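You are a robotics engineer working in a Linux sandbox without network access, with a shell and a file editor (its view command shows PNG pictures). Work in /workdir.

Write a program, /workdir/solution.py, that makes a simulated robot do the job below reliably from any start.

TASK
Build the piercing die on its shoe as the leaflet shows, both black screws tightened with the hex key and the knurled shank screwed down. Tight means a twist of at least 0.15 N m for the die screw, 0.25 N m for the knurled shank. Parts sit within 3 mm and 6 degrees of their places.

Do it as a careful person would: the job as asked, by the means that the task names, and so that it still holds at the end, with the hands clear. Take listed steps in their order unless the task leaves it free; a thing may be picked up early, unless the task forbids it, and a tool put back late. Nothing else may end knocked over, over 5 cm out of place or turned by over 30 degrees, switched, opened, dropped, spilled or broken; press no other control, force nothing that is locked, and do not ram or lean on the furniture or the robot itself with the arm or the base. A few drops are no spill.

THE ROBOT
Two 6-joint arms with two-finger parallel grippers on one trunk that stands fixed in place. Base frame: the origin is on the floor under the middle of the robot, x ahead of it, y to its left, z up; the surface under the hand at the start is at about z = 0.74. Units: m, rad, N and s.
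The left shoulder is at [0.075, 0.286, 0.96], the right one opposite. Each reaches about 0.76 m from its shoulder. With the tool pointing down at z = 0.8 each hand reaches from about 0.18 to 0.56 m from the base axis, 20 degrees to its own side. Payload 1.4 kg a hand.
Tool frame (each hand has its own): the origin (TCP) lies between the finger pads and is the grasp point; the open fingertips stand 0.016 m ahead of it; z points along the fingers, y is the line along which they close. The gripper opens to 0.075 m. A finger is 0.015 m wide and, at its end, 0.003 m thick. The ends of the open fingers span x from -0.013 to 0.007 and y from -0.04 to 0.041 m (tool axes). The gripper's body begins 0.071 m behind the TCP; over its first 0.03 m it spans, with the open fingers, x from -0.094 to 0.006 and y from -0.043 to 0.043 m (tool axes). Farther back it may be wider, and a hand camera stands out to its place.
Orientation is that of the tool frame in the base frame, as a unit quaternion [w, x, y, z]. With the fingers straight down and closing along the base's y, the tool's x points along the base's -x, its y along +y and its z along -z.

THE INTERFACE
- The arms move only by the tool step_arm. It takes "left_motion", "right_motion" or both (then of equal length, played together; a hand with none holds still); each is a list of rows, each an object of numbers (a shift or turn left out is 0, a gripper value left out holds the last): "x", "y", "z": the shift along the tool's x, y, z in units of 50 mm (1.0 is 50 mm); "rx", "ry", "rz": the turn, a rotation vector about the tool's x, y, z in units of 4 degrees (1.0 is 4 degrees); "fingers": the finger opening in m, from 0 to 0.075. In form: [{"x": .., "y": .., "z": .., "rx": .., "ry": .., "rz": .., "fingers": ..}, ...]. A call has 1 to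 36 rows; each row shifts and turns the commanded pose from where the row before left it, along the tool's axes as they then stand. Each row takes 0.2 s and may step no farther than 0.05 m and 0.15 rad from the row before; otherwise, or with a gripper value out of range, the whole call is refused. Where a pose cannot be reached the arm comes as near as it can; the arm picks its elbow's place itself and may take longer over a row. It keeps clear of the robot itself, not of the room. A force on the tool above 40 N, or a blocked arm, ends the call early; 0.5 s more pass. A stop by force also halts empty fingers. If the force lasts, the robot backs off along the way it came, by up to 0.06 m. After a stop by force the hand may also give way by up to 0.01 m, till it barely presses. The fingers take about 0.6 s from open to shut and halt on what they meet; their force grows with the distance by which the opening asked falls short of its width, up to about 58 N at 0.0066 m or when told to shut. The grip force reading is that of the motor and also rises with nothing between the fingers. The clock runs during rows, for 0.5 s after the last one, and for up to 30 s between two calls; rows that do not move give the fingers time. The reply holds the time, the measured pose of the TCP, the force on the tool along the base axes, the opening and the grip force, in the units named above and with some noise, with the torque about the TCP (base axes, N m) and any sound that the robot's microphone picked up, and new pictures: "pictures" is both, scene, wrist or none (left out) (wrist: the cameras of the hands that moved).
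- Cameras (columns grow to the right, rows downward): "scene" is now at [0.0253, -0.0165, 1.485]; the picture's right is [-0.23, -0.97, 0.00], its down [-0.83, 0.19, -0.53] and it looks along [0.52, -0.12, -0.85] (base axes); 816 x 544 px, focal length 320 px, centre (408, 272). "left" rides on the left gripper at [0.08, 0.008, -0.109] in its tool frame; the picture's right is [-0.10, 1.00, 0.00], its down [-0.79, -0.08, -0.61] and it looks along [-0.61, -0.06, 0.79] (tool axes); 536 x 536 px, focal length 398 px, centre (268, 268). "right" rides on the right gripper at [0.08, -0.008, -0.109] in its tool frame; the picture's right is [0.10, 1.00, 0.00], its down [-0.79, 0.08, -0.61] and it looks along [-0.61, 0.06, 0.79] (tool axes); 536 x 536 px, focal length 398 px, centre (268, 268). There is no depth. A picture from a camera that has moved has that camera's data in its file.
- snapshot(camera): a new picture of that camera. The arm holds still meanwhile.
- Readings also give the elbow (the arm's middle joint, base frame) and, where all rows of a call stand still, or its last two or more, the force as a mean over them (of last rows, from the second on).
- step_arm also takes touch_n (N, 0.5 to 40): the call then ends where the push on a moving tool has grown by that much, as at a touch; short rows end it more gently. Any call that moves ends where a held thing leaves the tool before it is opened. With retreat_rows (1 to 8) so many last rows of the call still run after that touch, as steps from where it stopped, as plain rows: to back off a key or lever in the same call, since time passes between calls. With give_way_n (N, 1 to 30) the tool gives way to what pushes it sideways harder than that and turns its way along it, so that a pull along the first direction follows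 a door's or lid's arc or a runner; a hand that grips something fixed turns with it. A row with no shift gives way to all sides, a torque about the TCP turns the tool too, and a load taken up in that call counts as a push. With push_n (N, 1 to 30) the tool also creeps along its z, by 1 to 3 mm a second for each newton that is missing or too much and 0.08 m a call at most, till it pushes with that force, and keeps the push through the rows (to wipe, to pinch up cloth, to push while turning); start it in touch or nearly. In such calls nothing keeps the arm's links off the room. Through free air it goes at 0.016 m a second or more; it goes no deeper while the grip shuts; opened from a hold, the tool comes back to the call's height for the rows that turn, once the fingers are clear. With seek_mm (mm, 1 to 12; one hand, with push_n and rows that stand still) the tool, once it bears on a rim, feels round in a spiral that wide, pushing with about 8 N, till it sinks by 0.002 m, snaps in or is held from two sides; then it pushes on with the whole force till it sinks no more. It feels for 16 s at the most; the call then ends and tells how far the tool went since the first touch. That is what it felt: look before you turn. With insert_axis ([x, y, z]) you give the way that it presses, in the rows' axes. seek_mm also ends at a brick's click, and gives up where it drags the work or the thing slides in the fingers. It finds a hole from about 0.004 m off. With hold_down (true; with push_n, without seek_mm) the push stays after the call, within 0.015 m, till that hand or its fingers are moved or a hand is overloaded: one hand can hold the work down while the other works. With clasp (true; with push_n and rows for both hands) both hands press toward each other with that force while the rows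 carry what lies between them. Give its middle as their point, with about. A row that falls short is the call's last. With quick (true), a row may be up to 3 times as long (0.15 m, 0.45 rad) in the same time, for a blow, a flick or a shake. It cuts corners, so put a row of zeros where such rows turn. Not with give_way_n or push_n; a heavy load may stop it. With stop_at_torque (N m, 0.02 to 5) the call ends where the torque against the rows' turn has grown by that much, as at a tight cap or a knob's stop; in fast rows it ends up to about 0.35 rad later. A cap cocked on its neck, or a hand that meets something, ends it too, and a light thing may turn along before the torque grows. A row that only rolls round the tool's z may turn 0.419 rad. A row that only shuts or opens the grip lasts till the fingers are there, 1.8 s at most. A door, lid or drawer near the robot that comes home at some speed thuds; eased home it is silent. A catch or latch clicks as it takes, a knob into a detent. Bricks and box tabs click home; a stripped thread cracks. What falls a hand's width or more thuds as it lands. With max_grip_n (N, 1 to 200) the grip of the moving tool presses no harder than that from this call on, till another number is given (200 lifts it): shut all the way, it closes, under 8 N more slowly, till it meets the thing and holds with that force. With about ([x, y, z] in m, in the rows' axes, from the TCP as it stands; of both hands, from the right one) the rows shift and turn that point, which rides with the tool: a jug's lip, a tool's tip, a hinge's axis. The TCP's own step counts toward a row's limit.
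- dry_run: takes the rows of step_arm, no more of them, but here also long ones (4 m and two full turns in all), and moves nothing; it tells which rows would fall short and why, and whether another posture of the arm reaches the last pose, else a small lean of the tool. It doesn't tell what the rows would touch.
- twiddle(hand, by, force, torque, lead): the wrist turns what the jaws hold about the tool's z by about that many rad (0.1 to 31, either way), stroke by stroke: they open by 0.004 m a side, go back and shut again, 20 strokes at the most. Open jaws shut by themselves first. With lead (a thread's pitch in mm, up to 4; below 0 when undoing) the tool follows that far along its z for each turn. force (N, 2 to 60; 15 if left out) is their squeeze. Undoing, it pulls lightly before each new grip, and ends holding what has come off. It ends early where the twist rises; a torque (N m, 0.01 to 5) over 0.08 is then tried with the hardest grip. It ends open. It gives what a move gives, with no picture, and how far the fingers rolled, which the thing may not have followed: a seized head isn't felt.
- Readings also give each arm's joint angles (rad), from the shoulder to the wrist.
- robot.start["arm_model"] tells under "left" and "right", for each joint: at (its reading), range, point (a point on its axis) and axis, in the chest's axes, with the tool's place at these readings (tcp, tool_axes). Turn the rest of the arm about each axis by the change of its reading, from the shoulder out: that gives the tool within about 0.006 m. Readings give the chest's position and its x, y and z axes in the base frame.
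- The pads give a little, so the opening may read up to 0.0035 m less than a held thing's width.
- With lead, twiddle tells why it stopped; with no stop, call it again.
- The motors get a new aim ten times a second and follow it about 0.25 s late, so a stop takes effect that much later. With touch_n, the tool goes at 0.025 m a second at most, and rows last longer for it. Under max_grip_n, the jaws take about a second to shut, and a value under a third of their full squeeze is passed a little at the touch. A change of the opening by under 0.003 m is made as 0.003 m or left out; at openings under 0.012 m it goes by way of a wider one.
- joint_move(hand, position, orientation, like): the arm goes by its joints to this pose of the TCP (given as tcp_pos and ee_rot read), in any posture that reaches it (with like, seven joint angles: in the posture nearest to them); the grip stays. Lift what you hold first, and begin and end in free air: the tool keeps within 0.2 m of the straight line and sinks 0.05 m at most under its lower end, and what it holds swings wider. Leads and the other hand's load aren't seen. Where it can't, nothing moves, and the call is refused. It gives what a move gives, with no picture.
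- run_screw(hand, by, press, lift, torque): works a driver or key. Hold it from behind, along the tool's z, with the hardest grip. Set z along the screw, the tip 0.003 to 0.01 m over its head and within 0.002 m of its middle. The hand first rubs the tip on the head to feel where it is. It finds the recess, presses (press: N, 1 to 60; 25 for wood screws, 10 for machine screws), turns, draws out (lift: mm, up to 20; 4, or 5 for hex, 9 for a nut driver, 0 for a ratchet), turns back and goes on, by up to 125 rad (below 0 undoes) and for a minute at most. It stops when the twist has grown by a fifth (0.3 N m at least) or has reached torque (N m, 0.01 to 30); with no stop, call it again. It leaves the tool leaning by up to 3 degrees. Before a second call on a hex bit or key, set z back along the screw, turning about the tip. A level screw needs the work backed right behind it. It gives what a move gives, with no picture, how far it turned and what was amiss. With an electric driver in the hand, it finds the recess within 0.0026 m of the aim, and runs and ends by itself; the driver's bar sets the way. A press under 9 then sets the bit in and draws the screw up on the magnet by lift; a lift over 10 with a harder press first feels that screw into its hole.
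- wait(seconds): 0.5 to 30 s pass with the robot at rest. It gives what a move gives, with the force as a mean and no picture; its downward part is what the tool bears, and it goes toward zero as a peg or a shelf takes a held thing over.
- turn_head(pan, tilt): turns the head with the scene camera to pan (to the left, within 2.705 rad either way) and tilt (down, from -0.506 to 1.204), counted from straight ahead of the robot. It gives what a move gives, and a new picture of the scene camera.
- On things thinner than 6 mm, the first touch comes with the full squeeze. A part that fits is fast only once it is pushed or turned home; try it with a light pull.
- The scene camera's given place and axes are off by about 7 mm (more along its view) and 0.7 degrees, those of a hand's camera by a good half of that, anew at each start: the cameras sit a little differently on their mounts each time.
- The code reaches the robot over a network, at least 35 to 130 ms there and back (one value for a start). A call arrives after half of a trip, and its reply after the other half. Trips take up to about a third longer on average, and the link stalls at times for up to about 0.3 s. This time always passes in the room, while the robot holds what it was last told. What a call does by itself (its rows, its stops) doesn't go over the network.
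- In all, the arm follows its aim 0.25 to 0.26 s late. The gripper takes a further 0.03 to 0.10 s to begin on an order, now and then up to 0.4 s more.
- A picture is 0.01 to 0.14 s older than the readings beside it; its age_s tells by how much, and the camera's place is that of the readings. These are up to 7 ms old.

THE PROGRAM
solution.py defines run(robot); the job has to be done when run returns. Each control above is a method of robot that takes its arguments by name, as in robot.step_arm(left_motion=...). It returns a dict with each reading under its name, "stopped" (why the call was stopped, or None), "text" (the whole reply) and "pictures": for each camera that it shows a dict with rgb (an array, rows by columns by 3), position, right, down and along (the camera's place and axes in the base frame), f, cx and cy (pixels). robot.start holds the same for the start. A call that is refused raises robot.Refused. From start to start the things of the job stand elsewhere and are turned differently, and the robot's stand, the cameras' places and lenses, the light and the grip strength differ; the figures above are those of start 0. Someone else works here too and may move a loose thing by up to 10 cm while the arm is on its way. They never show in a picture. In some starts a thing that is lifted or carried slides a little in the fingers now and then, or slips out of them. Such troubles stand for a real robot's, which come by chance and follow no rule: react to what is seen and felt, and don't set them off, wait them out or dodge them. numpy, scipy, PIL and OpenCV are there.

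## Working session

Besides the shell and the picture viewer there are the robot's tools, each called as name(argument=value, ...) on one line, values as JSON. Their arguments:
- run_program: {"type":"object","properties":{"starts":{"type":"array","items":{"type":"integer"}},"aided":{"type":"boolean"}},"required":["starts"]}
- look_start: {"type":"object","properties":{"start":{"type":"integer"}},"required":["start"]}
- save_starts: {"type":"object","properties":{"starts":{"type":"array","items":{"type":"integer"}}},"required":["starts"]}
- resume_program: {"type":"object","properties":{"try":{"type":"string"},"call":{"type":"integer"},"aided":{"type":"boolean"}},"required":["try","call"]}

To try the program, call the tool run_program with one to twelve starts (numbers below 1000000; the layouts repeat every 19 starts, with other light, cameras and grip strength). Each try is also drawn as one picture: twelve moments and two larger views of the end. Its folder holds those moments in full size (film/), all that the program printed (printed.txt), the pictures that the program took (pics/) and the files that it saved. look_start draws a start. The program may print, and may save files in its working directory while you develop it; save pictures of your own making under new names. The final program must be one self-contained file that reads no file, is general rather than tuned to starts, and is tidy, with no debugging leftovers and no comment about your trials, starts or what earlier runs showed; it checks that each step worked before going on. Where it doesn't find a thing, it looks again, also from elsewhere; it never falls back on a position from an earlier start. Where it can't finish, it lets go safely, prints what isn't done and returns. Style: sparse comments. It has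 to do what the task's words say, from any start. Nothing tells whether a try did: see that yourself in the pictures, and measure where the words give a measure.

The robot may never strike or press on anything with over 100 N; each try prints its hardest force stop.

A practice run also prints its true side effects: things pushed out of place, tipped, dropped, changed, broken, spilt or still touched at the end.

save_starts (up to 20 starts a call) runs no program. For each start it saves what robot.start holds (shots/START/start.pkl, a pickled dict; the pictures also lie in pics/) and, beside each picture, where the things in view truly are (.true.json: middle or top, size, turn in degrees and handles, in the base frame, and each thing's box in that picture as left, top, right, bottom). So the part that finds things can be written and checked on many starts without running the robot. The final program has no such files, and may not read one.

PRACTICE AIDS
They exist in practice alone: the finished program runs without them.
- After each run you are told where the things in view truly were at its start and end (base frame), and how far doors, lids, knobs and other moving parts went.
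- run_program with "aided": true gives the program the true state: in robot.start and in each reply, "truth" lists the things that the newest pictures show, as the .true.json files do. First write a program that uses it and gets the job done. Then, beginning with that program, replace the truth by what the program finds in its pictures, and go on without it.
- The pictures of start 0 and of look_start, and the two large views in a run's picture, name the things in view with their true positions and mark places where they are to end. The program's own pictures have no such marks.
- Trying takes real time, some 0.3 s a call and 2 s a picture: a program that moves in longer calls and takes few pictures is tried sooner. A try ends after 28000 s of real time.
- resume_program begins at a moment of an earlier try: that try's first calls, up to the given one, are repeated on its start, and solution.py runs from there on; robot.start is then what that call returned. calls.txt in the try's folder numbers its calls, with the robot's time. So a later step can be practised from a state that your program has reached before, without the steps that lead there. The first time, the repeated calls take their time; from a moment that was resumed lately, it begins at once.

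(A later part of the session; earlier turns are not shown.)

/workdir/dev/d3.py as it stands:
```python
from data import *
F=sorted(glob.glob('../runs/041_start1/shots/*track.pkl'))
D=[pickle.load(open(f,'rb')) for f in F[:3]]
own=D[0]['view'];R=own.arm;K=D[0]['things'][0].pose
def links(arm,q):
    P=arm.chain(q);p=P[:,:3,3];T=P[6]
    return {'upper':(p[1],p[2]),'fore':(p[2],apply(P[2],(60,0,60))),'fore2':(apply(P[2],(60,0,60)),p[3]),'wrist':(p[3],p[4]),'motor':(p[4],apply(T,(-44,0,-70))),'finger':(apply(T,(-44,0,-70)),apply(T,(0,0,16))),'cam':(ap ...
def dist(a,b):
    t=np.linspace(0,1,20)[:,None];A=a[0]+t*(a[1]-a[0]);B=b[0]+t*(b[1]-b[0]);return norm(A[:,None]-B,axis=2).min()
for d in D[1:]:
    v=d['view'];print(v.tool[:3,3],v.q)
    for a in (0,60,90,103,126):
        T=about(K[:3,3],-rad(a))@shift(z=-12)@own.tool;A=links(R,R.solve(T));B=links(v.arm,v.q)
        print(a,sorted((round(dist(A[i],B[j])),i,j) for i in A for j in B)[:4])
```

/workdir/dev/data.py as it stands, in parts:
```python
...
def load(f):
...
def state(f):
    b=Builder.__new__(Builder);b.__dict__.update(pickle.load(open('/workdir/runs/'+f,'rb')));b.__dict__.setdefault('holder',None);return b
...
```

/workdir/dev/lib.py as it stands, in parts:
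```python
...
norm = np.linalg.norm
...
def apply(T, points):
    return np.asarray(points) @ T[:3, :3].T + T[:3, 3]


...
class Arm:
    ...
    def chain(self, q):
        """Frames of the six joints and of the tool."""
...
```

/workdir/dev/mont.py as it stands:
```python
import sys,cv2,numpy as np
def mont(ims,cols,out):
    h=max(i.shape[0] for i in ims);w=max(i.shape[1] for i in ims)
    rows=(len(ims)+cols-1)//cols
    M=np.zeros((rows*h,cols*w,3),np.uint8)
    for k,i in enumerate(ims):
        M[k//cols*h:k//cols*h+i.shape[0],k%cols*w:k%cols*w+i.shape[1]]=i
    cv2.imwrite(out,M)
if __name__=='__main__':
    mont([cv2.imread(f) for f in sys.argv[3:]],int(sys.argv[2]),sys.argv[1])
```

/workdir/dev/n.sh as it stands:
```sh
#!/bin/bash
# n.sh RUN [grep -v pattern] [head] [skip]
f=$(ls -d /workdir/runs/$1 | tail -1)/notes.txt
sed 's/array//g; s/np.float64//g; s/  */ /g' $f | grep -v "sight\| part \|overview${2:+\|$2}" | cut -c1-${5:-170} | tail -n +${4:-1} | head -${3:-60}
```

```bash
cd /workdir && cat src/m4c_scene.py src/m4d_parts.py dev/data.py dev/sh.py
```

```text
# ---------------------------------------------------------------- the bench as the head sees it

def log_tones(rgb):
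    """Logarithms of brightness, of red over blue, and of green over the two."""
    r, g, b = np.moveaxis(np.log(np.asarray(rgb, np.float32) + 6), -1, 0)
    return np.stack([(r + g + b) / 3, r - b, g - (r + b) / 2], -1)


def wood_tone(tones):
    """The commonest tone among those that could be wood."""
    tones = tones[(tones[:, 1] > 0.25) & (tones[:, 2] > -0.1) & (tones[:, 0] > 3.8)]
    if len(tones) < 30:
        return None
    tone = np.median(tones, 0)
    return np.median(tones[abs(tones[:, 1] - tone[1]) <= 0.15], 0)


class Overview:
    """Plan views of the bench, made from a picture of the scene camera."""
    STEP = 3.0

    def __init__(self, view):
        self.view = view
        view.hide(SHAPES['trunk'].solids[0].vertices)
        self.grid = np.moveaxis(np.mgrid[100:1100:self.STEP, -1100:1100:self.STEP], 0, -1)
        self.wood = wood_tone(self.tones(0, 0)[60:170, 200:530].reshape(-1, 3))

    def tones(self, z, wood):
        shown = self.view.rgb * self.view.free[..., None]
        return log_tones(sample(shown, self.view.project(np.insert(self.grid, 2, z, -1)))) - wood

    def classes(self, z):
        light, warm, green = np.moveaxis(self.tones(z, self.wood), -1, 0)
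        plain = (warm < -0.25) & (warm > -1.1) & (abs(green) < 0.2)
        return {'wood': (abs(warm) < 0.22) & (abs(green) < 0.1) & (light > -0.8),
                'grey': plain & (light < 0.35) & (light > -1.3), 'cream': plain & (light > 0.05),
                'red': (green < -0.35) & (warm > 0.4) & (light > -1.1)}

    def match(self, z, colour, inside, around, yaws):
        """Best pose and score of a rectangle (x0, x1, y0, y1) of a colour, with wood in a wider one."""
        classes = self.classes(z)
        size = int(np.hypot(np.abs(around[:2]).max(), np.abs(around[2:]).max()) / self.STEP) + 1
        offsets = np.moveaxis(np.mgrid[-size:size + 1, -size:size + 1], 0, -1) * self.STEP
        best = (None, -1.0)
        for yaw in yaws:
            x, y = np.moveaxis(offsets @ rot_z(yaw)[:2, :2], -1, 0)
            core, rim = ((x >= a) & (x <= b) & (y >= c) & (y <= d) for a, b, c, d in (inside, around))
            score = np.prod([cv2.filter2D(classes[name].astype(np.float32), -1, mask / mask.sum())
                             for name, mask in ((colour, core), ('wood', rim & ~core))], 0)
            peak = np.unravel_index(score.argmax(), score.shape)
            if score[peak] > best[1]:
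                best = (flat(*self.grid[peak], yaw), score[peak])
        note('  overview', colour, best[0][:2, 3], yaw_of(best[0]) * 57.3, best[1])  #dbg
        return best

    def find(self, kind):
        across = rad(np.arange(60, 121, 5))
        if kind == 'leaflet':
            pose, score = self.match(0, 'cream', (0, 12, -210, 210), (-18, 12, -228, 228), rad(np.arange(-24, 25, 2)))
        elif kind == 'key':
            pose, score = self.match(112, 'red', (-40, 40, -9, 9), (-50, 50, -22, 22), across)
        else:
            slab = SHAPES[kind].solids[0]
            a, b, h = slab.half
            pose, score = self.match(2 * h, slab.colour, (-a, a, -b, b), (-a - 25, a + 25, -b - 25, b + 25), across)
        return Thing(kind, pose) if score > 0.3 else None

    def bench(self):
        """Corners of the bench top."""
        wood = cv2.morphologyEx(self.classes(0)['wood'].astype(np.uint8), cv2.MORPH_OPEN, np.ones((5, 5)))
        _, labels, stats, _ = cv2.connectedComponentsWithStats(wood)
        points = self.grid[labels == stats[1:, cv2.CC_STAT_AREA].argmax() + 1]
        return cv2.boxPoints(cv2.minAreaRect(points.astype(np.float32)))


# ---------------------------------------------------------------- recognising parts

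# Tones relative to the wood, as mixtures of (weight, mean, spread). Each colour has two looks: where it
# mirrors the room and where it mirrors the bench.
BACKGROUND = [(0.8, (0, 0, 0), (0.08, 0.05, 0.025)), (0.2, (-0.2, 0, 0), (0.2, 0.08, 0.04))]
LOOKS = {
    'steel': ([(1, (0.1, -0.55, -0.05), (0.4, 0.25, 0.07))], [(1, (-0.2, 0.0, 0), (0.17, 0.1, 0.04))]),
    'polished': ([(1, (0.1, -0.55, -0.05), (0.4, 0.25, 0.07))],
                 [(0.4, (-0.2, 0, 0), (0.17, 0.1, 0.04)), (0.6, (0.05, -0.35, 0), (0.17, 0.13, 0.04))]),
    'black': ([(1, (-0.9, -0.6, -0.05), (0.45, 0.2, 0.08))], [(1, (-1.3, -0.3, 0), (0.4, 0.25, 0.08))]),
    'brass': ([(1, (-0.3, 0.7, 0.3), (0.45, 0.35, 0.14))], [(1, (-0.7, 1.1, 0.35), (0.3, 0.4, 0.15))]),
    'bronze': ([(1, (-0.3, 0.6, 0.02), (0.45, 0.35, 0.11))], [(1, (-0.8, 1.2, 0.08), (0.3, 0.45, 0.18))]),
    'blue': ([(1, (-0.4, -1.7, 0), (0.6, 0.4, 0.15))], [(1, (-0.9, -1.6, 0), (0.6, 0.4, 0.15))]),
    'grey': ([(1, (-0.1, -0.65, -0.03), (0.35, 0.13, 0.05))], [(1, (-0.7, -0.2, 0), (0.3, 0.2, 0.05))]),
    'bright': ([(1, (0.4, -0.6, -0.03), (0.3, 0.13, 0.05))], [(1, (-0.3, -0.1, 0), (0.25, 0.15, 0.05))]),
    'hole': ([(1, (-1, 0, 0), (0.7, 0.5, 0.15))],) * 2,
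    'cream': ([(1, (0.4, -0.4, 0), (0.2, 0.1, 0.05))], [(1, (0, -0.3, 0), (0.25, 0.15, 0.05))]),
    'red': ([(1, (-0.5, 0.9, -0.7), (0.35, 0.4, 0.2))],) * 2,
}
TONE_LOW, TONE_STEP, TONE_BINS = np.array([-2.8, -3.0, -1.3]), np.array([0.08, 0.05, 0.03]), (52, 110, 75)


def tone_index(tones):
    bins = np.clip((tones - TONE_LOW) / TONE_STEP + 0.5, 0, np.subtract(TONE_BINS, 1)).astype(np.int32)
    return (bins[..., 0] * TONE_BINS[1] + bins[..., 1]) * TONE_BINS[2] + bins[..., 2]


def likelihood_table(mixture, floor):
    table = np.full(TONE_BINS, floor)
    for weight, mean, spread in mixture:
        a, b, c = (np.exp(-0.5 * ((low + step * np.arange(n) - m) / s) ** 2) / s / 2.507
                   for low, step, n, m, s in zip(TONE_LOW, TONE_STEP, TONE_BINS, mean, spread))
        table += weight * a[:, None, None] * b[:, None] * c
    return np.log(table).ravel().astype(np.float32)


EMPTY = likelihood_table(BACKGROUND, 0.03)
TABLES = np.array([likelihood_table(look, 0.02) for colour in COLOURS for look in LOOKS[colour]])
USUAL = np.array([np.exp(t) @ np.clip(t - EMPTY, -4, 4) / np.exp(t).sum() for t in TABLES]).clip(0.1)


class Evidence:
    """For each pixel of a view: how much likelier it shows a part's colour than the bare top behind it."""

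    def __init__(self, view, bench, things):
        self.view = view
        tones = log_tones(view.image)
        labels = np.zeros(view.free.shape, np.uint8)
        x, y = np.meshgrid(*(np.arange(n, dtype=np.float32) for n in labels.shape[::-1]))
        ground = view.on_plane(np.dstack([x, y]), 0)[..., :2]
        reach = np.hypot(ground[..., 0] - 60, abs(ground[..., 1]) - 300)
        sides = bench[[1, 3]] - bench[0]
        margins = (0.5 - abs((ground - bench[0]) @ np.linalg.inv(sides) - 0.5)) * norm(sides, axis=1)
        labels[(margins.min(-1) > 20) & (reach < 790)] = 1
        self.tops = {1: None}
        for number, thing in enumerate(sorted(things, key=lambda t: t.top or t.pose[2, 3] + t.shape.height), 2):
            for solid in thing.shape.solids:
                self.paint(labels, apply(thing.pose, solid.vertices), 0, 14 if thing.kind == 'trunk' else 3)
            if thing.top:
                slab = thing.shape.solids[0]
                self.paint(labels, apply(thing.pose, slab.section(slab.half[2], 4)), number, 0)
                for x, y, z, radius in thing.shape.holes:
                    self.paint(labels, apply(thing.pose, ring(x, y, z, radius + 1)[0]), 0, 2)
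                self.tops[number] = thing
        labels *= view.free
        small, few = tones[2::4, 2::4], labels[2::4, 2::4]
        if (few == 1).sum() > 1500 or view.arm.wood is None:
            tone = wood_tone(small[few == 1])
            view.arm.wood = view.arm.wood if tone is None else tone
        wood = self.local_tone(small, few == 1, view.arm.wood if view.arm.wood is not None else (4.8, 0.6, 0.05))
        behind = wood.copy()
        for number in np.unique(few[few > 1]):
            there = labels == number
            behind[there] = self.local_tone(small, few == number, np.median(small[few == number], 0))[there]
        self.index = tone_index(tones - wood)
        self.empty = EMPTY[tone_index(tones - behind)].astype(np.float16)
        self.labels, self.valid = labels, labels > 0

    def local_tone(self, small, chosen, usual):
        change = small - usual
        weight = (chosen & (abs(change) < (0.6, 0.25, 0.1)).all(-1)).astype(np.float32)
        mean = cv2.GaussianBlur(change * weight[..., None], (0, 0), 7) / (cv2.GaussianBlur(weight, (0, 0), 7)[..., None] + 0.02)
        return cv2.resize((mean + usual).astype(np.float32), self.view.free.shape[::-1])

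    def paint(self, image, points, value, border):
        local = apply(inverse(self.view.pose), points)
        ahead, behind = local[local[:, 2] >= 20], local[local[:, 2] < 20]
        if len(ahead):
            cut = [a + (b - a) * (a[2] - 20) / (a[2] - b[2]) for a in ahead for b in behind]
            hull = cv2.convexHull(np.round(self.view.pixels(np.vstack([ahead, *cut]))).astype(np.int32))
            cv2.fillConvexPoly(image, hull, value)
            if border:
                cv2.polylines(image, [hull], True, value, 2 * border)

    def odds(self, looks, rows, columns):
        return np.clip(TABLES[looks, self.index[rows, columns]] - self.empty[rows, columns], -4, 4) * self.valid[rows, columns]

    def over(self, support, look):
        """An image of the log odds where a support is behind, and of that mask."""
        mask = self.valid & np.isin(self.labels, [n for n, top in self.tops.items() if top is support])
        return np.dstack([self.odds(look, slice(None), slice(None)) * mask, mask]).astype(np.float32)

    def at(self, points, looks):
        """Log odds at points of the world, and whether they tell anything."""
        columns, rows = np.moveaxis(np.clip(self.view.project(points) + 0.5, 0, len(self.valid) - 1).astype(int), -1, 0)
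        return self.odds(looks, rows, columns), self.valid[rows, columns]


def visible_surface(eye, thing, obstacles):
    """Points of a thing that face the eye, with their projected areas and looks."""
    points = apply(thing.pose, thing.shape.points)
    normals, to_eye = thing.shape.normals @ thing.pose[:3, :3].T, unit(eye - points)
    area = (normals * to_eye).sum(1)
    mirrored = 2 * area * normals[:, 2] / (normals ** 2).sum(1) - to_eye[:, 2]
    seen = area > 0
    seen[seen] = ~obstacles.hidden(points[seen], eye)
    return points[seen], area[seen], 2 * thing.shape.colours[seen] + (mirrored[seen] < -0.1)


class Guess:
    """A thing at a pose, weighed against the evidence of some views."""

    def __init__(self, kind, pose, evidence, others, most=5):
        self.thing, self.others = Thing(kind, pose), others
        middle = self.thing.middle
        probes = apply(pose, self.thing.shape.points[::9])
        ranked = [(e.at(probes, 0)[1].mean() ** 2 / norm(e.view.pose[:3, 3] - middle), e) for e in evidence]
        self.evidence = [e for worth, e in sorted(ranked, key=lambda r: -r[0])[:most] if worth > 0]
        self.weigh()

    def weigh(self, moves=np.eye(4)[None], most=400):
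        """Makes the best of some moves in the world."""
        obstacles = Obstacles([self.thing, *self.others])
        total, usual, cover = np.zeros((3, len(moves)))
        for e in self.evidence:
            points, area, looks = visible_surface(e.view.pose[:3, 3], self.thing, obstacles)
            stride = len(points) // most + 1
            points, area, looks = points[::stride], area[::stride] * stride, looks[::stride]
            odds, valid = e.at(points @ moves[:, :3, :3].transpose(0, 2, 1) + moves[:, None, :3, 3], looks)
            total += odds @ area
            usual += valid @ (area * USUAL[looks])
            cover += valid @ (area * USUAL[looks]) / max(area @ USUAL[looks], 1)
        best = total.argmax()
        self.thing.pose = moves[best] @ self.thing.pose
        self.cover = cover[best]
        self.score, self.quality = total[best] / (cover[best] + 0.3), total[best] / (usual[best] + 30)
        return self

    def search(self, span, turn):
        """Slides and turns it on its support, from coarse to fine."""
        shape = self.thing.shape
        upright = shape.round and abs(self.thing.pose[2, 2]) > 0.99
        step, swivel = max(span / 4, 0.5), min(turn / 2, rad(20 if shape.round else 12))
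        while step > 0.4:
            offsets = np.arange(-span, span + 0.01, step)
            yaws = [0] if upright or not turn else np.arange(-turn, turn + 1e-6, swivel)
            middle = self.thing.middle
            turns = np.array([about(middle, yaw) for yaw in yaws])
            moves = np.repeat(turns, len(offsets) ** 2, 0)
            moves[:, :2, 3] += np.tile(list(product(offsets, offsets)), (len(turns), 1))
            self.weigh(moves, max(40, 15000 // len(moves)))
            span, step, turn, swivel = step, step / 2, turn and swivel, swivel / 2
        return self.weigh()

    def or_reversed(self):
        """The better of this guess and, for a lying part, the one with the ends swapped."""
        thing = self.thing
        if abs(thing.pose[2, 2]) > 0.9 or thing.kind in REVERSIBLE:
            return self
        pose = about(thing.middle, np.pi) @ thing.pose
        rival = Guess(thing.kind, pose, self.evidence, self.others, 8).search(thing.shape.height / 4, rad(20))
        return max(self, rival, key=lambda guess: guess.score)


def peaks(evidence, support, look, z, box, blur):
    """Places at height z inside a box (x0, y0, x1, y1) where the views agree on a look."""
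    size = (int((box[2] - box[0]) / 2), int((box[3] - box[1]) / 2))
    total = np.zeros((*size[::-1], 2), np.float32)
    for e in evidence:
        T, view = inverse(e.view.pose) @ shift(box[0], box[1], z), e.view
        camera = np.array([[view.f, 0, view.centre[0]], [0, view.f, view.centre[1]], [0, 0, 1]])
        total += cv2.warpPerspective(e.over(support, look), camera @ T[:3, [0, 1, 3]] * (2, 2, 1), size,
                                     flags=cv2.INTER_LINEAR | cv2.WARP_INVERSE_MAP)
    mean = cv2.GaussianBlur(total[..., 0] / (total[..., 1] + 1.2), (0, 0), blur / 2)
    reach = int(blur) * 2 + 5
    rows, columns = np.nonzero((mean == cv2.dilate(mean, np.ones((reach, reach)))) & (mean > 0.2))
    order = np.argsort(-mean[rows, columns])[:3 if support else 7]
    return np.c_[columns[order], rows[order]] * 2 + box[:2]


def guesses(kind, evidence, things, box, supports):
    """Likely poses of a kind of part: on a support (None is the bench), or in a hole of the rack."""
    shape, found = SHAPES[kind], []
    obstacles = Obstacles(things)
    for tilt, support in product(RESTS[kind], supports):
        thing = Thing(kind, shift(z=support.top if support else 0) @ resting(kind, tilt))
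        points, area, looks = visible_surface(1000 * UP, thing, Obstacles([thing]))
        look = np.bincount(looks, area * USUAL[looks]).argmax()
        anchor = np.average(points[looks == look], 0, area[looks == look])
        blur = np.sqrt(area[looks == look].sum()) / 3.5
        for x, y in peaks(evidence, support, look, anchor[2], box, blur):
            span = 5 + blur / 2 + norm(anchor[:2])
            guess = Guess(kind, shift(x, y) @ thing.pose, evidence, things, 4)
            guess = guess.search(span, np.pi if shape.round else np.pi / 2).or_reversed()
            borne = not support or Obstacles([support]).distance(np.r_[guess.thing.middle[:2], support.top][None])[0] < 3
            if borne and obstacles.distance(apply(guess.thing.pose, shape.skin)).min() > -4:
                found.append(guess)
    for rack in (t for t in things if t.kind == 'rack' and shape.round):
        foot = shape.solids[0]
        for x, y, z, radius in rack.shape.holes:
            pose = rack.pose @ shift(x, y, max(6, z - 2 * foot.half[2]))
            if foot.half[0] < radius and (pose[:2, 3] > box[:2]).all() and (pose[:2, 3] < box[2:]).all():
                guess = Guess(kind, pose, evidence, things, 4)
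                if guess.quality > 0:
                    found.append(guess.search(max(radius - foot.half[0], 2), 0))
    return [g for g in found if g.quality > 0.15]


def recognise(wanted, evidence, things, box, supports=(None,)):
    """The best explanation of the evidence by the wanted numbers of parts. Uses the evidence up."""
    left, found = dict(wanted), []
    for group in (('plate', 'block', 'shank', 'spring', 'bush', 'button'), ('pillar', 'punch', 'screw', 'pin')):
        known = things + [g.thing for g in found]
        candidates = [Guess(kind, g.thing.pose, evidence, known, 8) for kind in group if left.get(kind)
                      for g in guesses(kind, evidence, known, box, supports)]
        while candidates := [g for g in candidates if left[g.thing.kind] and g.quality > 0.3 and g.cover > 0.6]:
            best = max(candidates, key=lambda g: g.score * g.quality * min(g.cover, 3))
            note('  part', best.thing.kind, best.thing.middle, round(np.degrees(np.arccos(best.thing.pose[2, 2]))), best.quality, round(best.score), best.cover)  #dbg
            found.append(best)
            left[best.thing.kind] -= 1
            floor = apply(best.thing.pose, best.thing.shape.vertices)[:, 2].min()
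            for e, solid in product(evidence, best.thing.shape.solids):
                corners = apply(best.thing.pose, solid.vertices)
                shadow = np.c_[corners[:, :2], np.full(len(corners), floor)]
                e.paint(e.valid.view(np.uint8), np.vstack([corners, shadow]), 0, 3)
            taken = Obstacles([best.thing])
            candidates = [g.weigh() if norm(g.thing.middle - best.thing.middle) < 150 else g for g in candidates
                          if taken.distance(apply(g.thing.pose, g.thing.shape.skin)).min() > -1.5 and g is not best]
    return found
from lib import *
import glob
from mont import mont
def load(f):
    d=pickle.load(open(f,'rb'))
    arms={n:Arm(n,d['start']) for n in('left','right')};V=[]
    for n,p,q,sl,w in d['views']:
        a=arms.get(n)
        if a: a.q,a.slack,a.width=q,sl,w
        V.append(View(p,a))
    T={}
    for L in d['truth']:
        for t in L or []: T[(t['name'],tuple(np.round(t['centre'],2)))]=t
    return arms,V,list(T.values())
def ortho(v,x0,x1,y0,y1,z,s):
    x,y=np.meshgrid(np.arange(x1,x0,-s),np.arange(y1,y0,-s),indexing='ij')
    return sample(v.rgb,v.project(np.dstack([x,y,0*x+z])))[:,:,::-1].copy()
class Run:
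    def __init__(s,f):
        if not f.endswith('pkl'): f=sorted(glob.glob(f'/workdir/runs/{f}/log.pkl'))[-1]
        s.d=d=pickle.load(open(f,'rb'));s.arms={n:Arm(n,d['start']) for n in('left','right')}
        for a,e in zip(s.arms.values(),d['err']): a.error=e
        s.things=[Thing(*t) for t in d['things']];s.truth=list((d['truth'] or {}).values())
        s.pics=[l for l in d['log'] if l[0] in('pic','cal')]
    def view(s,l):
        if isinstance(l,int): l=s.pics[l]
        a=s.arms[l[1]];a.q,a.slack,a.width=l[4:7];p=dict(s.d['start']['pictures'][l[1]],rgb=l[3]);v=View(p,a);v.tag=l[2];return v
    def thing(s,k): return [t for t in s.things if t.kind==k][0]
def overlay(v,things,centre=None,half=60,s=4,others=(),gamma=.8):
    im=np.clip((v.rgb[:,:,::-1]/255.)**gamma*255,0,255).astype(np.uint8)
    c=np.array([268,268]) if centre is None else np.clip(v.project(centre).astype(int),half,536-half)
    if centre is None: half=268
    im=cv2.resize(im[c[1]-half:c[1]+half,c[0]-half:c[0]+half],None,fx=s,fy=s,interpolation=cv2.INTER_CUBIC)
    for t in things:
        P=edge_points(v,t,t.pose,others)[0]
        for p in v.project(apply(t.pose,P)): cv2.circle(im,tuple(np.round(((p-c+half+.5)*s-.5)*8).astype(int).tolist()),7,(0,255,0),-1,cv2.LINE_AA,3)
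    return im
def state(f):
    b=Builder.__new__(Builder);b.__dict__.update(pickle.load(open('/workdir/runs/'+f,'rb')));b.__dict__.setdefault('holder',None);return b
def tilt_of(h): return round(np.degrees(np.arctan2(h.pose[0,2],-h.pose[2,2])))
def layout_dir(n): return '019_start1' if n==1 else f'024_start{n}' if n in(0,3,4,6,7,8,9) else f'025_start{n}'
def layout(n):
    b=layout0(n)
    for t in b.things: t.shape=SHAPES[t.kind]
    r=Run(layout_dir(n));b.views=[r.view(l) for l in r.pics];b.locate_leaflet(b.views);b.truth=r.truth
    b.bench[b.bench[:,0]>b.bench[:,0].mean(),0]-=45
    return b
def layout0(n): return state(layout_dir(n)+'/'+sorted(glob.glob(f'/workdir/runs/{layout_dir(n)}/state*.pkl'))[0].split('/')[-1])
exec('KIND='+open('/workdir/dev/x_common.py').read().split('KIND=')[1].split('def finish')[0])
import sys,glob,cv2
from mont import mont
d=sorted(glob.glob(f'/workdir/runs/{sys.argv[1]}'))[-1];pat=sys.argv[2] if len(sys.argv)>2 else '';lo,hi=(int(a) for a in sys.argv[3:5]) if len(sys.argv)>4 else (0,1e9)
F=[f for f in sorted(glob.glob(d+'/shots/*.png')) if any(p in f.split('/')[-1] for p in pat.split(',')) and lo<=int(f.split('/')[-1][:4])<=hi][:16]
mont([cv2.imread(f) for f in F],4 if len(F)>6 or len(F)==4 else min(3,len(F)),'/workdir/v/a.png');print(len(F))
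```

```bash
cd /workdir/dev && export OMP_NUM_THREADS=1 OPENBLAS_NUM_THREADS=1 && cat > d4.py <<'E'
from data import *
D=pickle.load(open('../runs/042_start1/dry.pkl','rb'))
b=state('040_start1/state398.pkl') if 0 else None
from collections import Counter
import re
print(Counter(re.sub(r'[-\d.]+','#',t)[:150] for _,_,t in D).most_common(12))
E
python d4.py
```

```text
[('every row is in reach', 199), ('left hand would fall short: row # (row #: joint # at its end (# is at the shoulder); short by # m and # rad; another posture of the arm reaches the la', 127), ('left hand would fall short: row # (row #: joint # at its end (# is at the shoulder); short by # m and # rad; no clear posture reaches the last pose fr', 57), ('left hand would fall short: row # (row #: the arm would meet the other arm; short by # m and # rad; no clear posture reaches the last pose from here; ', 54), ("left hand would fall short: row # (row #: the arm would meet the robot's body; short by # m and # rad; another posture of the arm reaches the last pos", 46), ("left hand would fall short: row # (row #: the arm would meet the robot's body; short by # m and # rad; no clear posture reaches the last pose from her", 22), ('left hand would fall short: row # (row #: the arm would meet the other arm; short by # m and # rad; no clear posture reaches the last pose from here)', 11), ('left hand would fall short: row # (row #: joint #, # at its end (# is at the shoulder); short by # m and # rad; another posture of the arm reaches the', 2), ('left hand would fall short: row # (row #: joint #, # at its end (# is at the shoulder); short by # m and # rad; no clear posture reaches the last pose', 1), ('left hand would fall short: row # (row #: the arm would meet the other arm; short by # m and # rad; another posture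 of the arm reaches the last pose)', 1)]
```

```bash
cd /workdir/dev && export OMP_NUM_THREADS=1 OPENBLAS_NUM_THREADS=1 && cat > d4.py <<'E'
from data import *
D=pickle.load(open('../runs/042_start1/dry.pkl','rb'))
b=state('040_start1/state398.pkl');L,R=b.arms
def links(arm,q):
    P=arm.chain(q);p=P[:,:3,3];T=P[6]
    return {'upper':(p[1],p[2]),'fore':(p[2],apply(P[2],(60,0,60))),'fore2':(apply(P[2],(60,0,60)),p[3]),'wrist':(p[3],p[4]),'motor':(p[4],apply(T,(-44,0,-70))),'finger':(apply(T,(-44,0,-70)),apply(T,(0,0,16))),'cam':(apply(T,(0,0,-114)),apply(T,(88,0,-114)))}
def dist(a,b):
    t=np.linspace(0,1,20)[:,None];A=a[0]+t*(a[1]-a[0]);B=b[0]+t*(b[1]-b[0]);return norm(A[:,None]-B,axis=2).min()
X=[];Y=[]
for qr,ql,t in D:
    y=0 if 'every row' in t else 1 if 'other arm' in t and 'no clear' in t else None
    if y is None: continue
    A,B=links(R,qr),links(L,ql);X.append([[dist(A[i],B[j]) for j in B] for i in A]);Y.append(y)
X=np.array(X);Y=np.array(Y);names=list(A)
print(names)
M=np.minimum(X,X.transpose(0,2,1))
print('min distance among clear');print(M[Y==0].min(0).round())
from scipy.optimize import minimize
def loss(r):
    g=(X-r[:,None]-r).reshape(len(X),-1).min(1);return np.log1p(np.exp(np.where(Y==1,g,-g)/6)).sum()+((r-45)**2).sum()/2000
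r=minimize(loss,np.ones(7)*45,method='Nelder-Mead',options=dict(maxiter=6000)).x;print(r,loss(r))
g=(X-r[:,None]-r).reshape(len(X),-1)
print('hit gaps',np.sort(g.min(1)[Y==1])[::-1][:15]);print('clear gaps',np.sort(g.min(1)[Y==0])[:15])
for k in np.argsort(-g.min(1)*Y-1e3*Y)[:8]: i=g[k].argmin();print(names[i//7],names[i%7],g[k,i].round(),X[k].ravel()[i].round())
E
python d4.py
```

```text
['upper', 'fore', 'fore2', 'wrist', 'motor', 'finger', 'cam']
min distance among clear
[[350. 276. 151. 151. 131. 119.  90.]
 [276. 262. 136. 136. 162. 171. 128.]
 [151. 136. 124. 124. 119. 103.  89.]
 [151. 136. 124. 130.  97.  75.  53.]
 [131. 162. 119.  97.  80.  56.  27.]
 [119. 171. 103.  75.  56.  53.  13.]
 [ 90. 128.  89.  53.  27.  13.  26.]]
[ 75.36  82.18  62.08  67.76  39.46   0.43 -15.27] 27.995468061847657
hit gaps [ 11.26  10.8    9.01   5.44   3.29   3.17  -0.31  -1.09  -5.12  -5.69  -9.5  -10.12 -10.47 -10.55 -11.6 ]
clear gaps [-13.63 -10.68  -1.12  -0.69   0.04   0.07   2.47   2.95   6.77   7.94   8.14   8.34   8.71   9.11   9.5 ]
wrist motor 11.0 118.0
cam wrist 11.0 63.0
wrist cam 9.0 62.0
wrist motor 5.0 113.0
wrist wrist 3.0 139.0
fore wrist 3.0 153.0
fore wrist -0.0 150.0
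wrist motor -1.0 106.0
```

```bash
cd /workdir/dev && export OMP_NUM_THREADS=1 OPENBLAS_NUM_THREADS=1 && python d3.py; ./n.sh '041*' 'host\|in hand' 60 1 220
```

```text
[444.03  14.63 152.47] [-0.45  0.46  1.82  0.15 -0.7  -0.72]
0 [(134, 'finger', 'finger'), (169, 'motor', 'finger'), (184, 'finger', 'motor'), (186, 'motor', 'motor')]
60 [(139, 'finger', 'finger'), (169, 'motor', 'finger'), (186, 'finger', 'motor'), (186, 'motor', 'motor')]
90 [(144, 'finger', 'finger'), (170, 'motor', 'finger'), (175, 'cam', 'finger'), (184, 'cam', 'motor')]
103 [(146, 'finger', 'finger'), (158, 'cam', 'finger'), (168, 'cam', 'motor'), (170, 'motor', 'finger')]
126 [(114, 'cam', 'finger'), (125, 'cam', 'motor'), (148, 'finger', 'finger'), (171, 'cam', 'cam')]
[ 253.57 -136.69  197.42] [-1.33  0.55  1.36  0.9   0.79  1.45]
0 [(137, 'upper', 'cam'), (154, 'upper', 'motor'), (154, 'upper', 'wrist'), (170, 'upper', 'fore2')]
60 [(93, 'cam', 'finger'), (137, 'upper', 'cam'), (150, 'cam', 'motor'), (159, 'upper', 'motor')]
90 [(65, 'cam', 'finger'), (123, 'cam', 'motor'), (135, 'upper', 'cam'), (151, 'upper', 'motor')]
103 [(82, 'cam', 'finger'), (131, 'cam', 'motor'), (133, 'upper', 'cam'), (145, 'upper', 'motor')]
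126 [(130, 'upper', 'cam'), (131, 'cam', 'finger'), (132, 'upper', 'motor'), (132, 'upper', 'wrist')]
== state 398 tighten the screws with the key
key plan 11.59 right tilt 32.0 6 [126, 126]
 settle 2 [ 2.2 -0.5 -0.4] [ 0.01 -0.02 -0.01]
 spot key q 2.07 0.55 share 0.78 130 [-0.5 -4.5 0. ] [ 0.29 0.27 -2.7 0.56]
 miss [-0.01 -0.23 0.39]
 grip 17.2 18 [-1.16 0.42 -0.42 -0.24 0.07 -0.11]
== state 411 
 vantages 100 [(1, 305, 98, 15), (1, 380, -177, 21)]
 track 0.66 264 [ 0.33 -3.59 2.52] [-0.07 0.98 -0.14]
 head [ 467.21 -137.36 53.86] 0.76 85 (([ 8.79, 4.36, -0.36]), -72.0, 0) 
 miss [ 0.16 -0.13 0.55]
 in [-0.17 0.41 -1.93] [-1.4 -1. 2.5]
 STOP right None [('right hand out of reach, approached as far as the arm can', 'row 23 (row 23: the arm would meet the other arm; short by 0.001 m and 0.087 rad)')] [3.6 0.9 0.4] 17.2
 STOP right None [('right hand out of reach, approached as far as the arm can', 'row 1 (row 1: the arm would meet the other arm; short by 0.0 m and 0.07 rad)')] [ 3. 0.4 -0.7] 17.2
 STOP right None [('right hand out of reach, approached as far as the arm can', 'row 1 (row 1: the arm would meet the other arm; short by 0.001 m and 0.07 rad)')] [ 3.2 0.1 -0.8] 17.2
 STOP right None [('right hand out of reach, approached as far as the arm can', 'row 1 (row 1: the arm would meet the other arm; short by 0.001 m and 0.07 rad)')] [ 1.8 0.2 -1.1] 17.2
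 STOP right None [('right hand out of reach, approached as far as the arm can', 'row 1 (row 1: the arm would meet the other arm; short by 0.001 m and 0.07 rad)')] [ 2.4 -0.4 -1.3] 17.2
 STOP right None [('right hand out of reach, approached as far as the arm can', 'row 1 (row 1: the arm would meet the other arm; short by 0.001 m and 0.087 rad)')] [ 3.2 -0.1 -0.8] 17.2
 wound 102.92 Tz 0.02 [0.08, 0.08, 0.08, 0.07, -0.01, 0.02] F [ 2.6 0.4 -0.7] off [ 2.05 -5.49 0.21]
 track 0.66 265 [-0.57 -2.77 2.38] [ 0.01 -0.06 0.08]
 head [ 467.25 -137.45 53.51] 0.86 63 (([ 8.75, 4.45, -0.01]), -162.0, 0) 
 miss [ 0.17 -0.98 0.09]
 miss [ 0.92 -0.01 -0.04]
 miss [-0.4 -0.04 -2.69]
 in [-0.29 0.52 -1.93] [-4.2 -0.9 3. ]
 wound 126.04 Tz 0.05 [] F [-1.8 -3.6 -3.9] off [-1.04 1.67 0.54]
 track 0.68 265 [-0.35 -3.44 1.95] [-0.13 0.32 -0. ]
 head [ 467.24 -137.4 53.27] 0.79 75 (([8.76, 4.4 , 0.23]), 115.0, 0) 
 miss [ 1.16 -0.75 -1.08]
 miss [ 0.4 0.72 -0.66]
 miss [1.72 0.7 0.58]
 in [ 0.19 -0.03 -2.33] [0. 0.8 1.5]
 STOP right None [('right hand out of reach, approached as far as the arm can', 'row 23 (row 23: the arm would meet the other arm; short by 0.001 m and 0.087 rad)')] [-3.2 -3.4 -4.3] 17.2
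 STOP right None [('right hand out of reach, approached as far as the arm can', 'row 1 (row 1: the arm would meet the other arm; short by 0.0 m and 0.07 rad)')] [-1.6 -2.6 -2.1] 17.2
 STOP right None [('right hand out of reach, approached as far as the arm can', 'row 1 (row 1: the arm would meet the other arm; short by 0.0 m and 0.07 rad)')] [-0.7 -2.9 -2.1] 17.2
 STOP right None [('right hand out of reach, approached as far as the arm can', 'row 1 (row 1: the arm would meet the other arm; short by 0.0 m and 0.07 rad)')] [-2.2 -1.7 -1.7] 17.2
 STOP right None [('right hand out of reach, approached as far as the arm can', 'row 1 (row 1: the arm would meet the other arm; short by 0.001 m and 0.07 rad)')] [-1.4 -2.7 -2.1] 17.2
 wound 104.22 Tz 0.02 [0.03, 0.01, 0.05, 0.03, 0.02] F [-1.2 -2.3 -2. ] off [-0.21 1.37 -0.69]
 track 0.67 264 [-0.49 -3.52 2.52] [-0.06 0.21 0.04]
 head [ 467.21 -137.38 53.01] 0.77 73 (([8.79, 4.38, 0.49]), 17.0, 0) 
 miss [ 1. -1.17 -0.02]
 miss [ 0.68 0.15 -0.25]
 in [-0.3 0.7 -2.22] [ 0. -0.2 3.4]
 wound 126.0 Tz 0.05 [] F [-0.3 -1.3 -0.5] off [-0.05 -1.06 2.61]
 track 0.7 266 [-0.29 -4.7 2.64] [-0.13 0.64 -0.03]
 head [ 467.14 -137.39 52.75] 0.8 76 (([ 8.86, 4.39, -0.25]), -68.0, 0) 
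 miss [ 0.61 -0.32 -1.22]
 in [-0.53 0.49 -3.06] [1.1 0.1 0.3]
 STOP right None [('right hand out of reach, approached as far as the arm can', 'row 22 (row 22: the arm would meet the other arm; short by 0.0 m and 0.07 rad)')] [-2.3 -4.7 -4.3] 17.2
 STOP right None [('right hand out of reach, approached as far as the arm can', 'row 1 (row 1: the arm would meet the other arm; short by 0.001 m and 0.07 rad)')] [-0.9 -4.3 -2.6] 17.2
 STOP right None [('right hand out of reach, approached as far as the arm can', 'row 1 (row 1: the arm would meet the other arm; short by 0.001 m and 0.07 rad)')] [-1.9 -3.2 -2.1] 17.2
 STOP right None [('right hand out of reach, approached as far as the arm can', 'row 1 (row 1: the arm would meet the other arm; short by 0.001 m and 0.07 rad)')] [-0.4 -2.3 -3.3] 17.2
 STOP right None [('right hand out of reach, approached as far as the arm can', 'row 1 (row 1: the arm would meet the other arm; short by 0.001 m and 0.07 rad)')] [-0.9 -2.3 -2.4] 17.2
 STOP right None [('right hand out of reach, approached as far as the arm can', 'row 1 (row 1: the arm would meet the other arm; short by 0.0 m and 0.07 rad)')] [-0.4 -2.3 -1.6] 17.2
 wound 102.72 Tz 0.04 [0.06, 0.05, 0.08, 0.06, -0.03, 0.04] F [-0.1 -2.5 -2.5] off [ 1.07 -2.15 0.88]
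 track 0.72 268 [-0.68 -4.06 2.78] [ 0. 0.28 -0.03]
 head [ 467.11 -137.49 52.34] 0.82 68 (([8.89, 4.49, 0.16]), -162.0, 0) 
 miss [ 0.82 -0.06 -0.34]
 miss [ 0.06 0.33 -1.01]
 in [-0.33 1.44 -2.34] [ 2.4 -1. 7.1]
```

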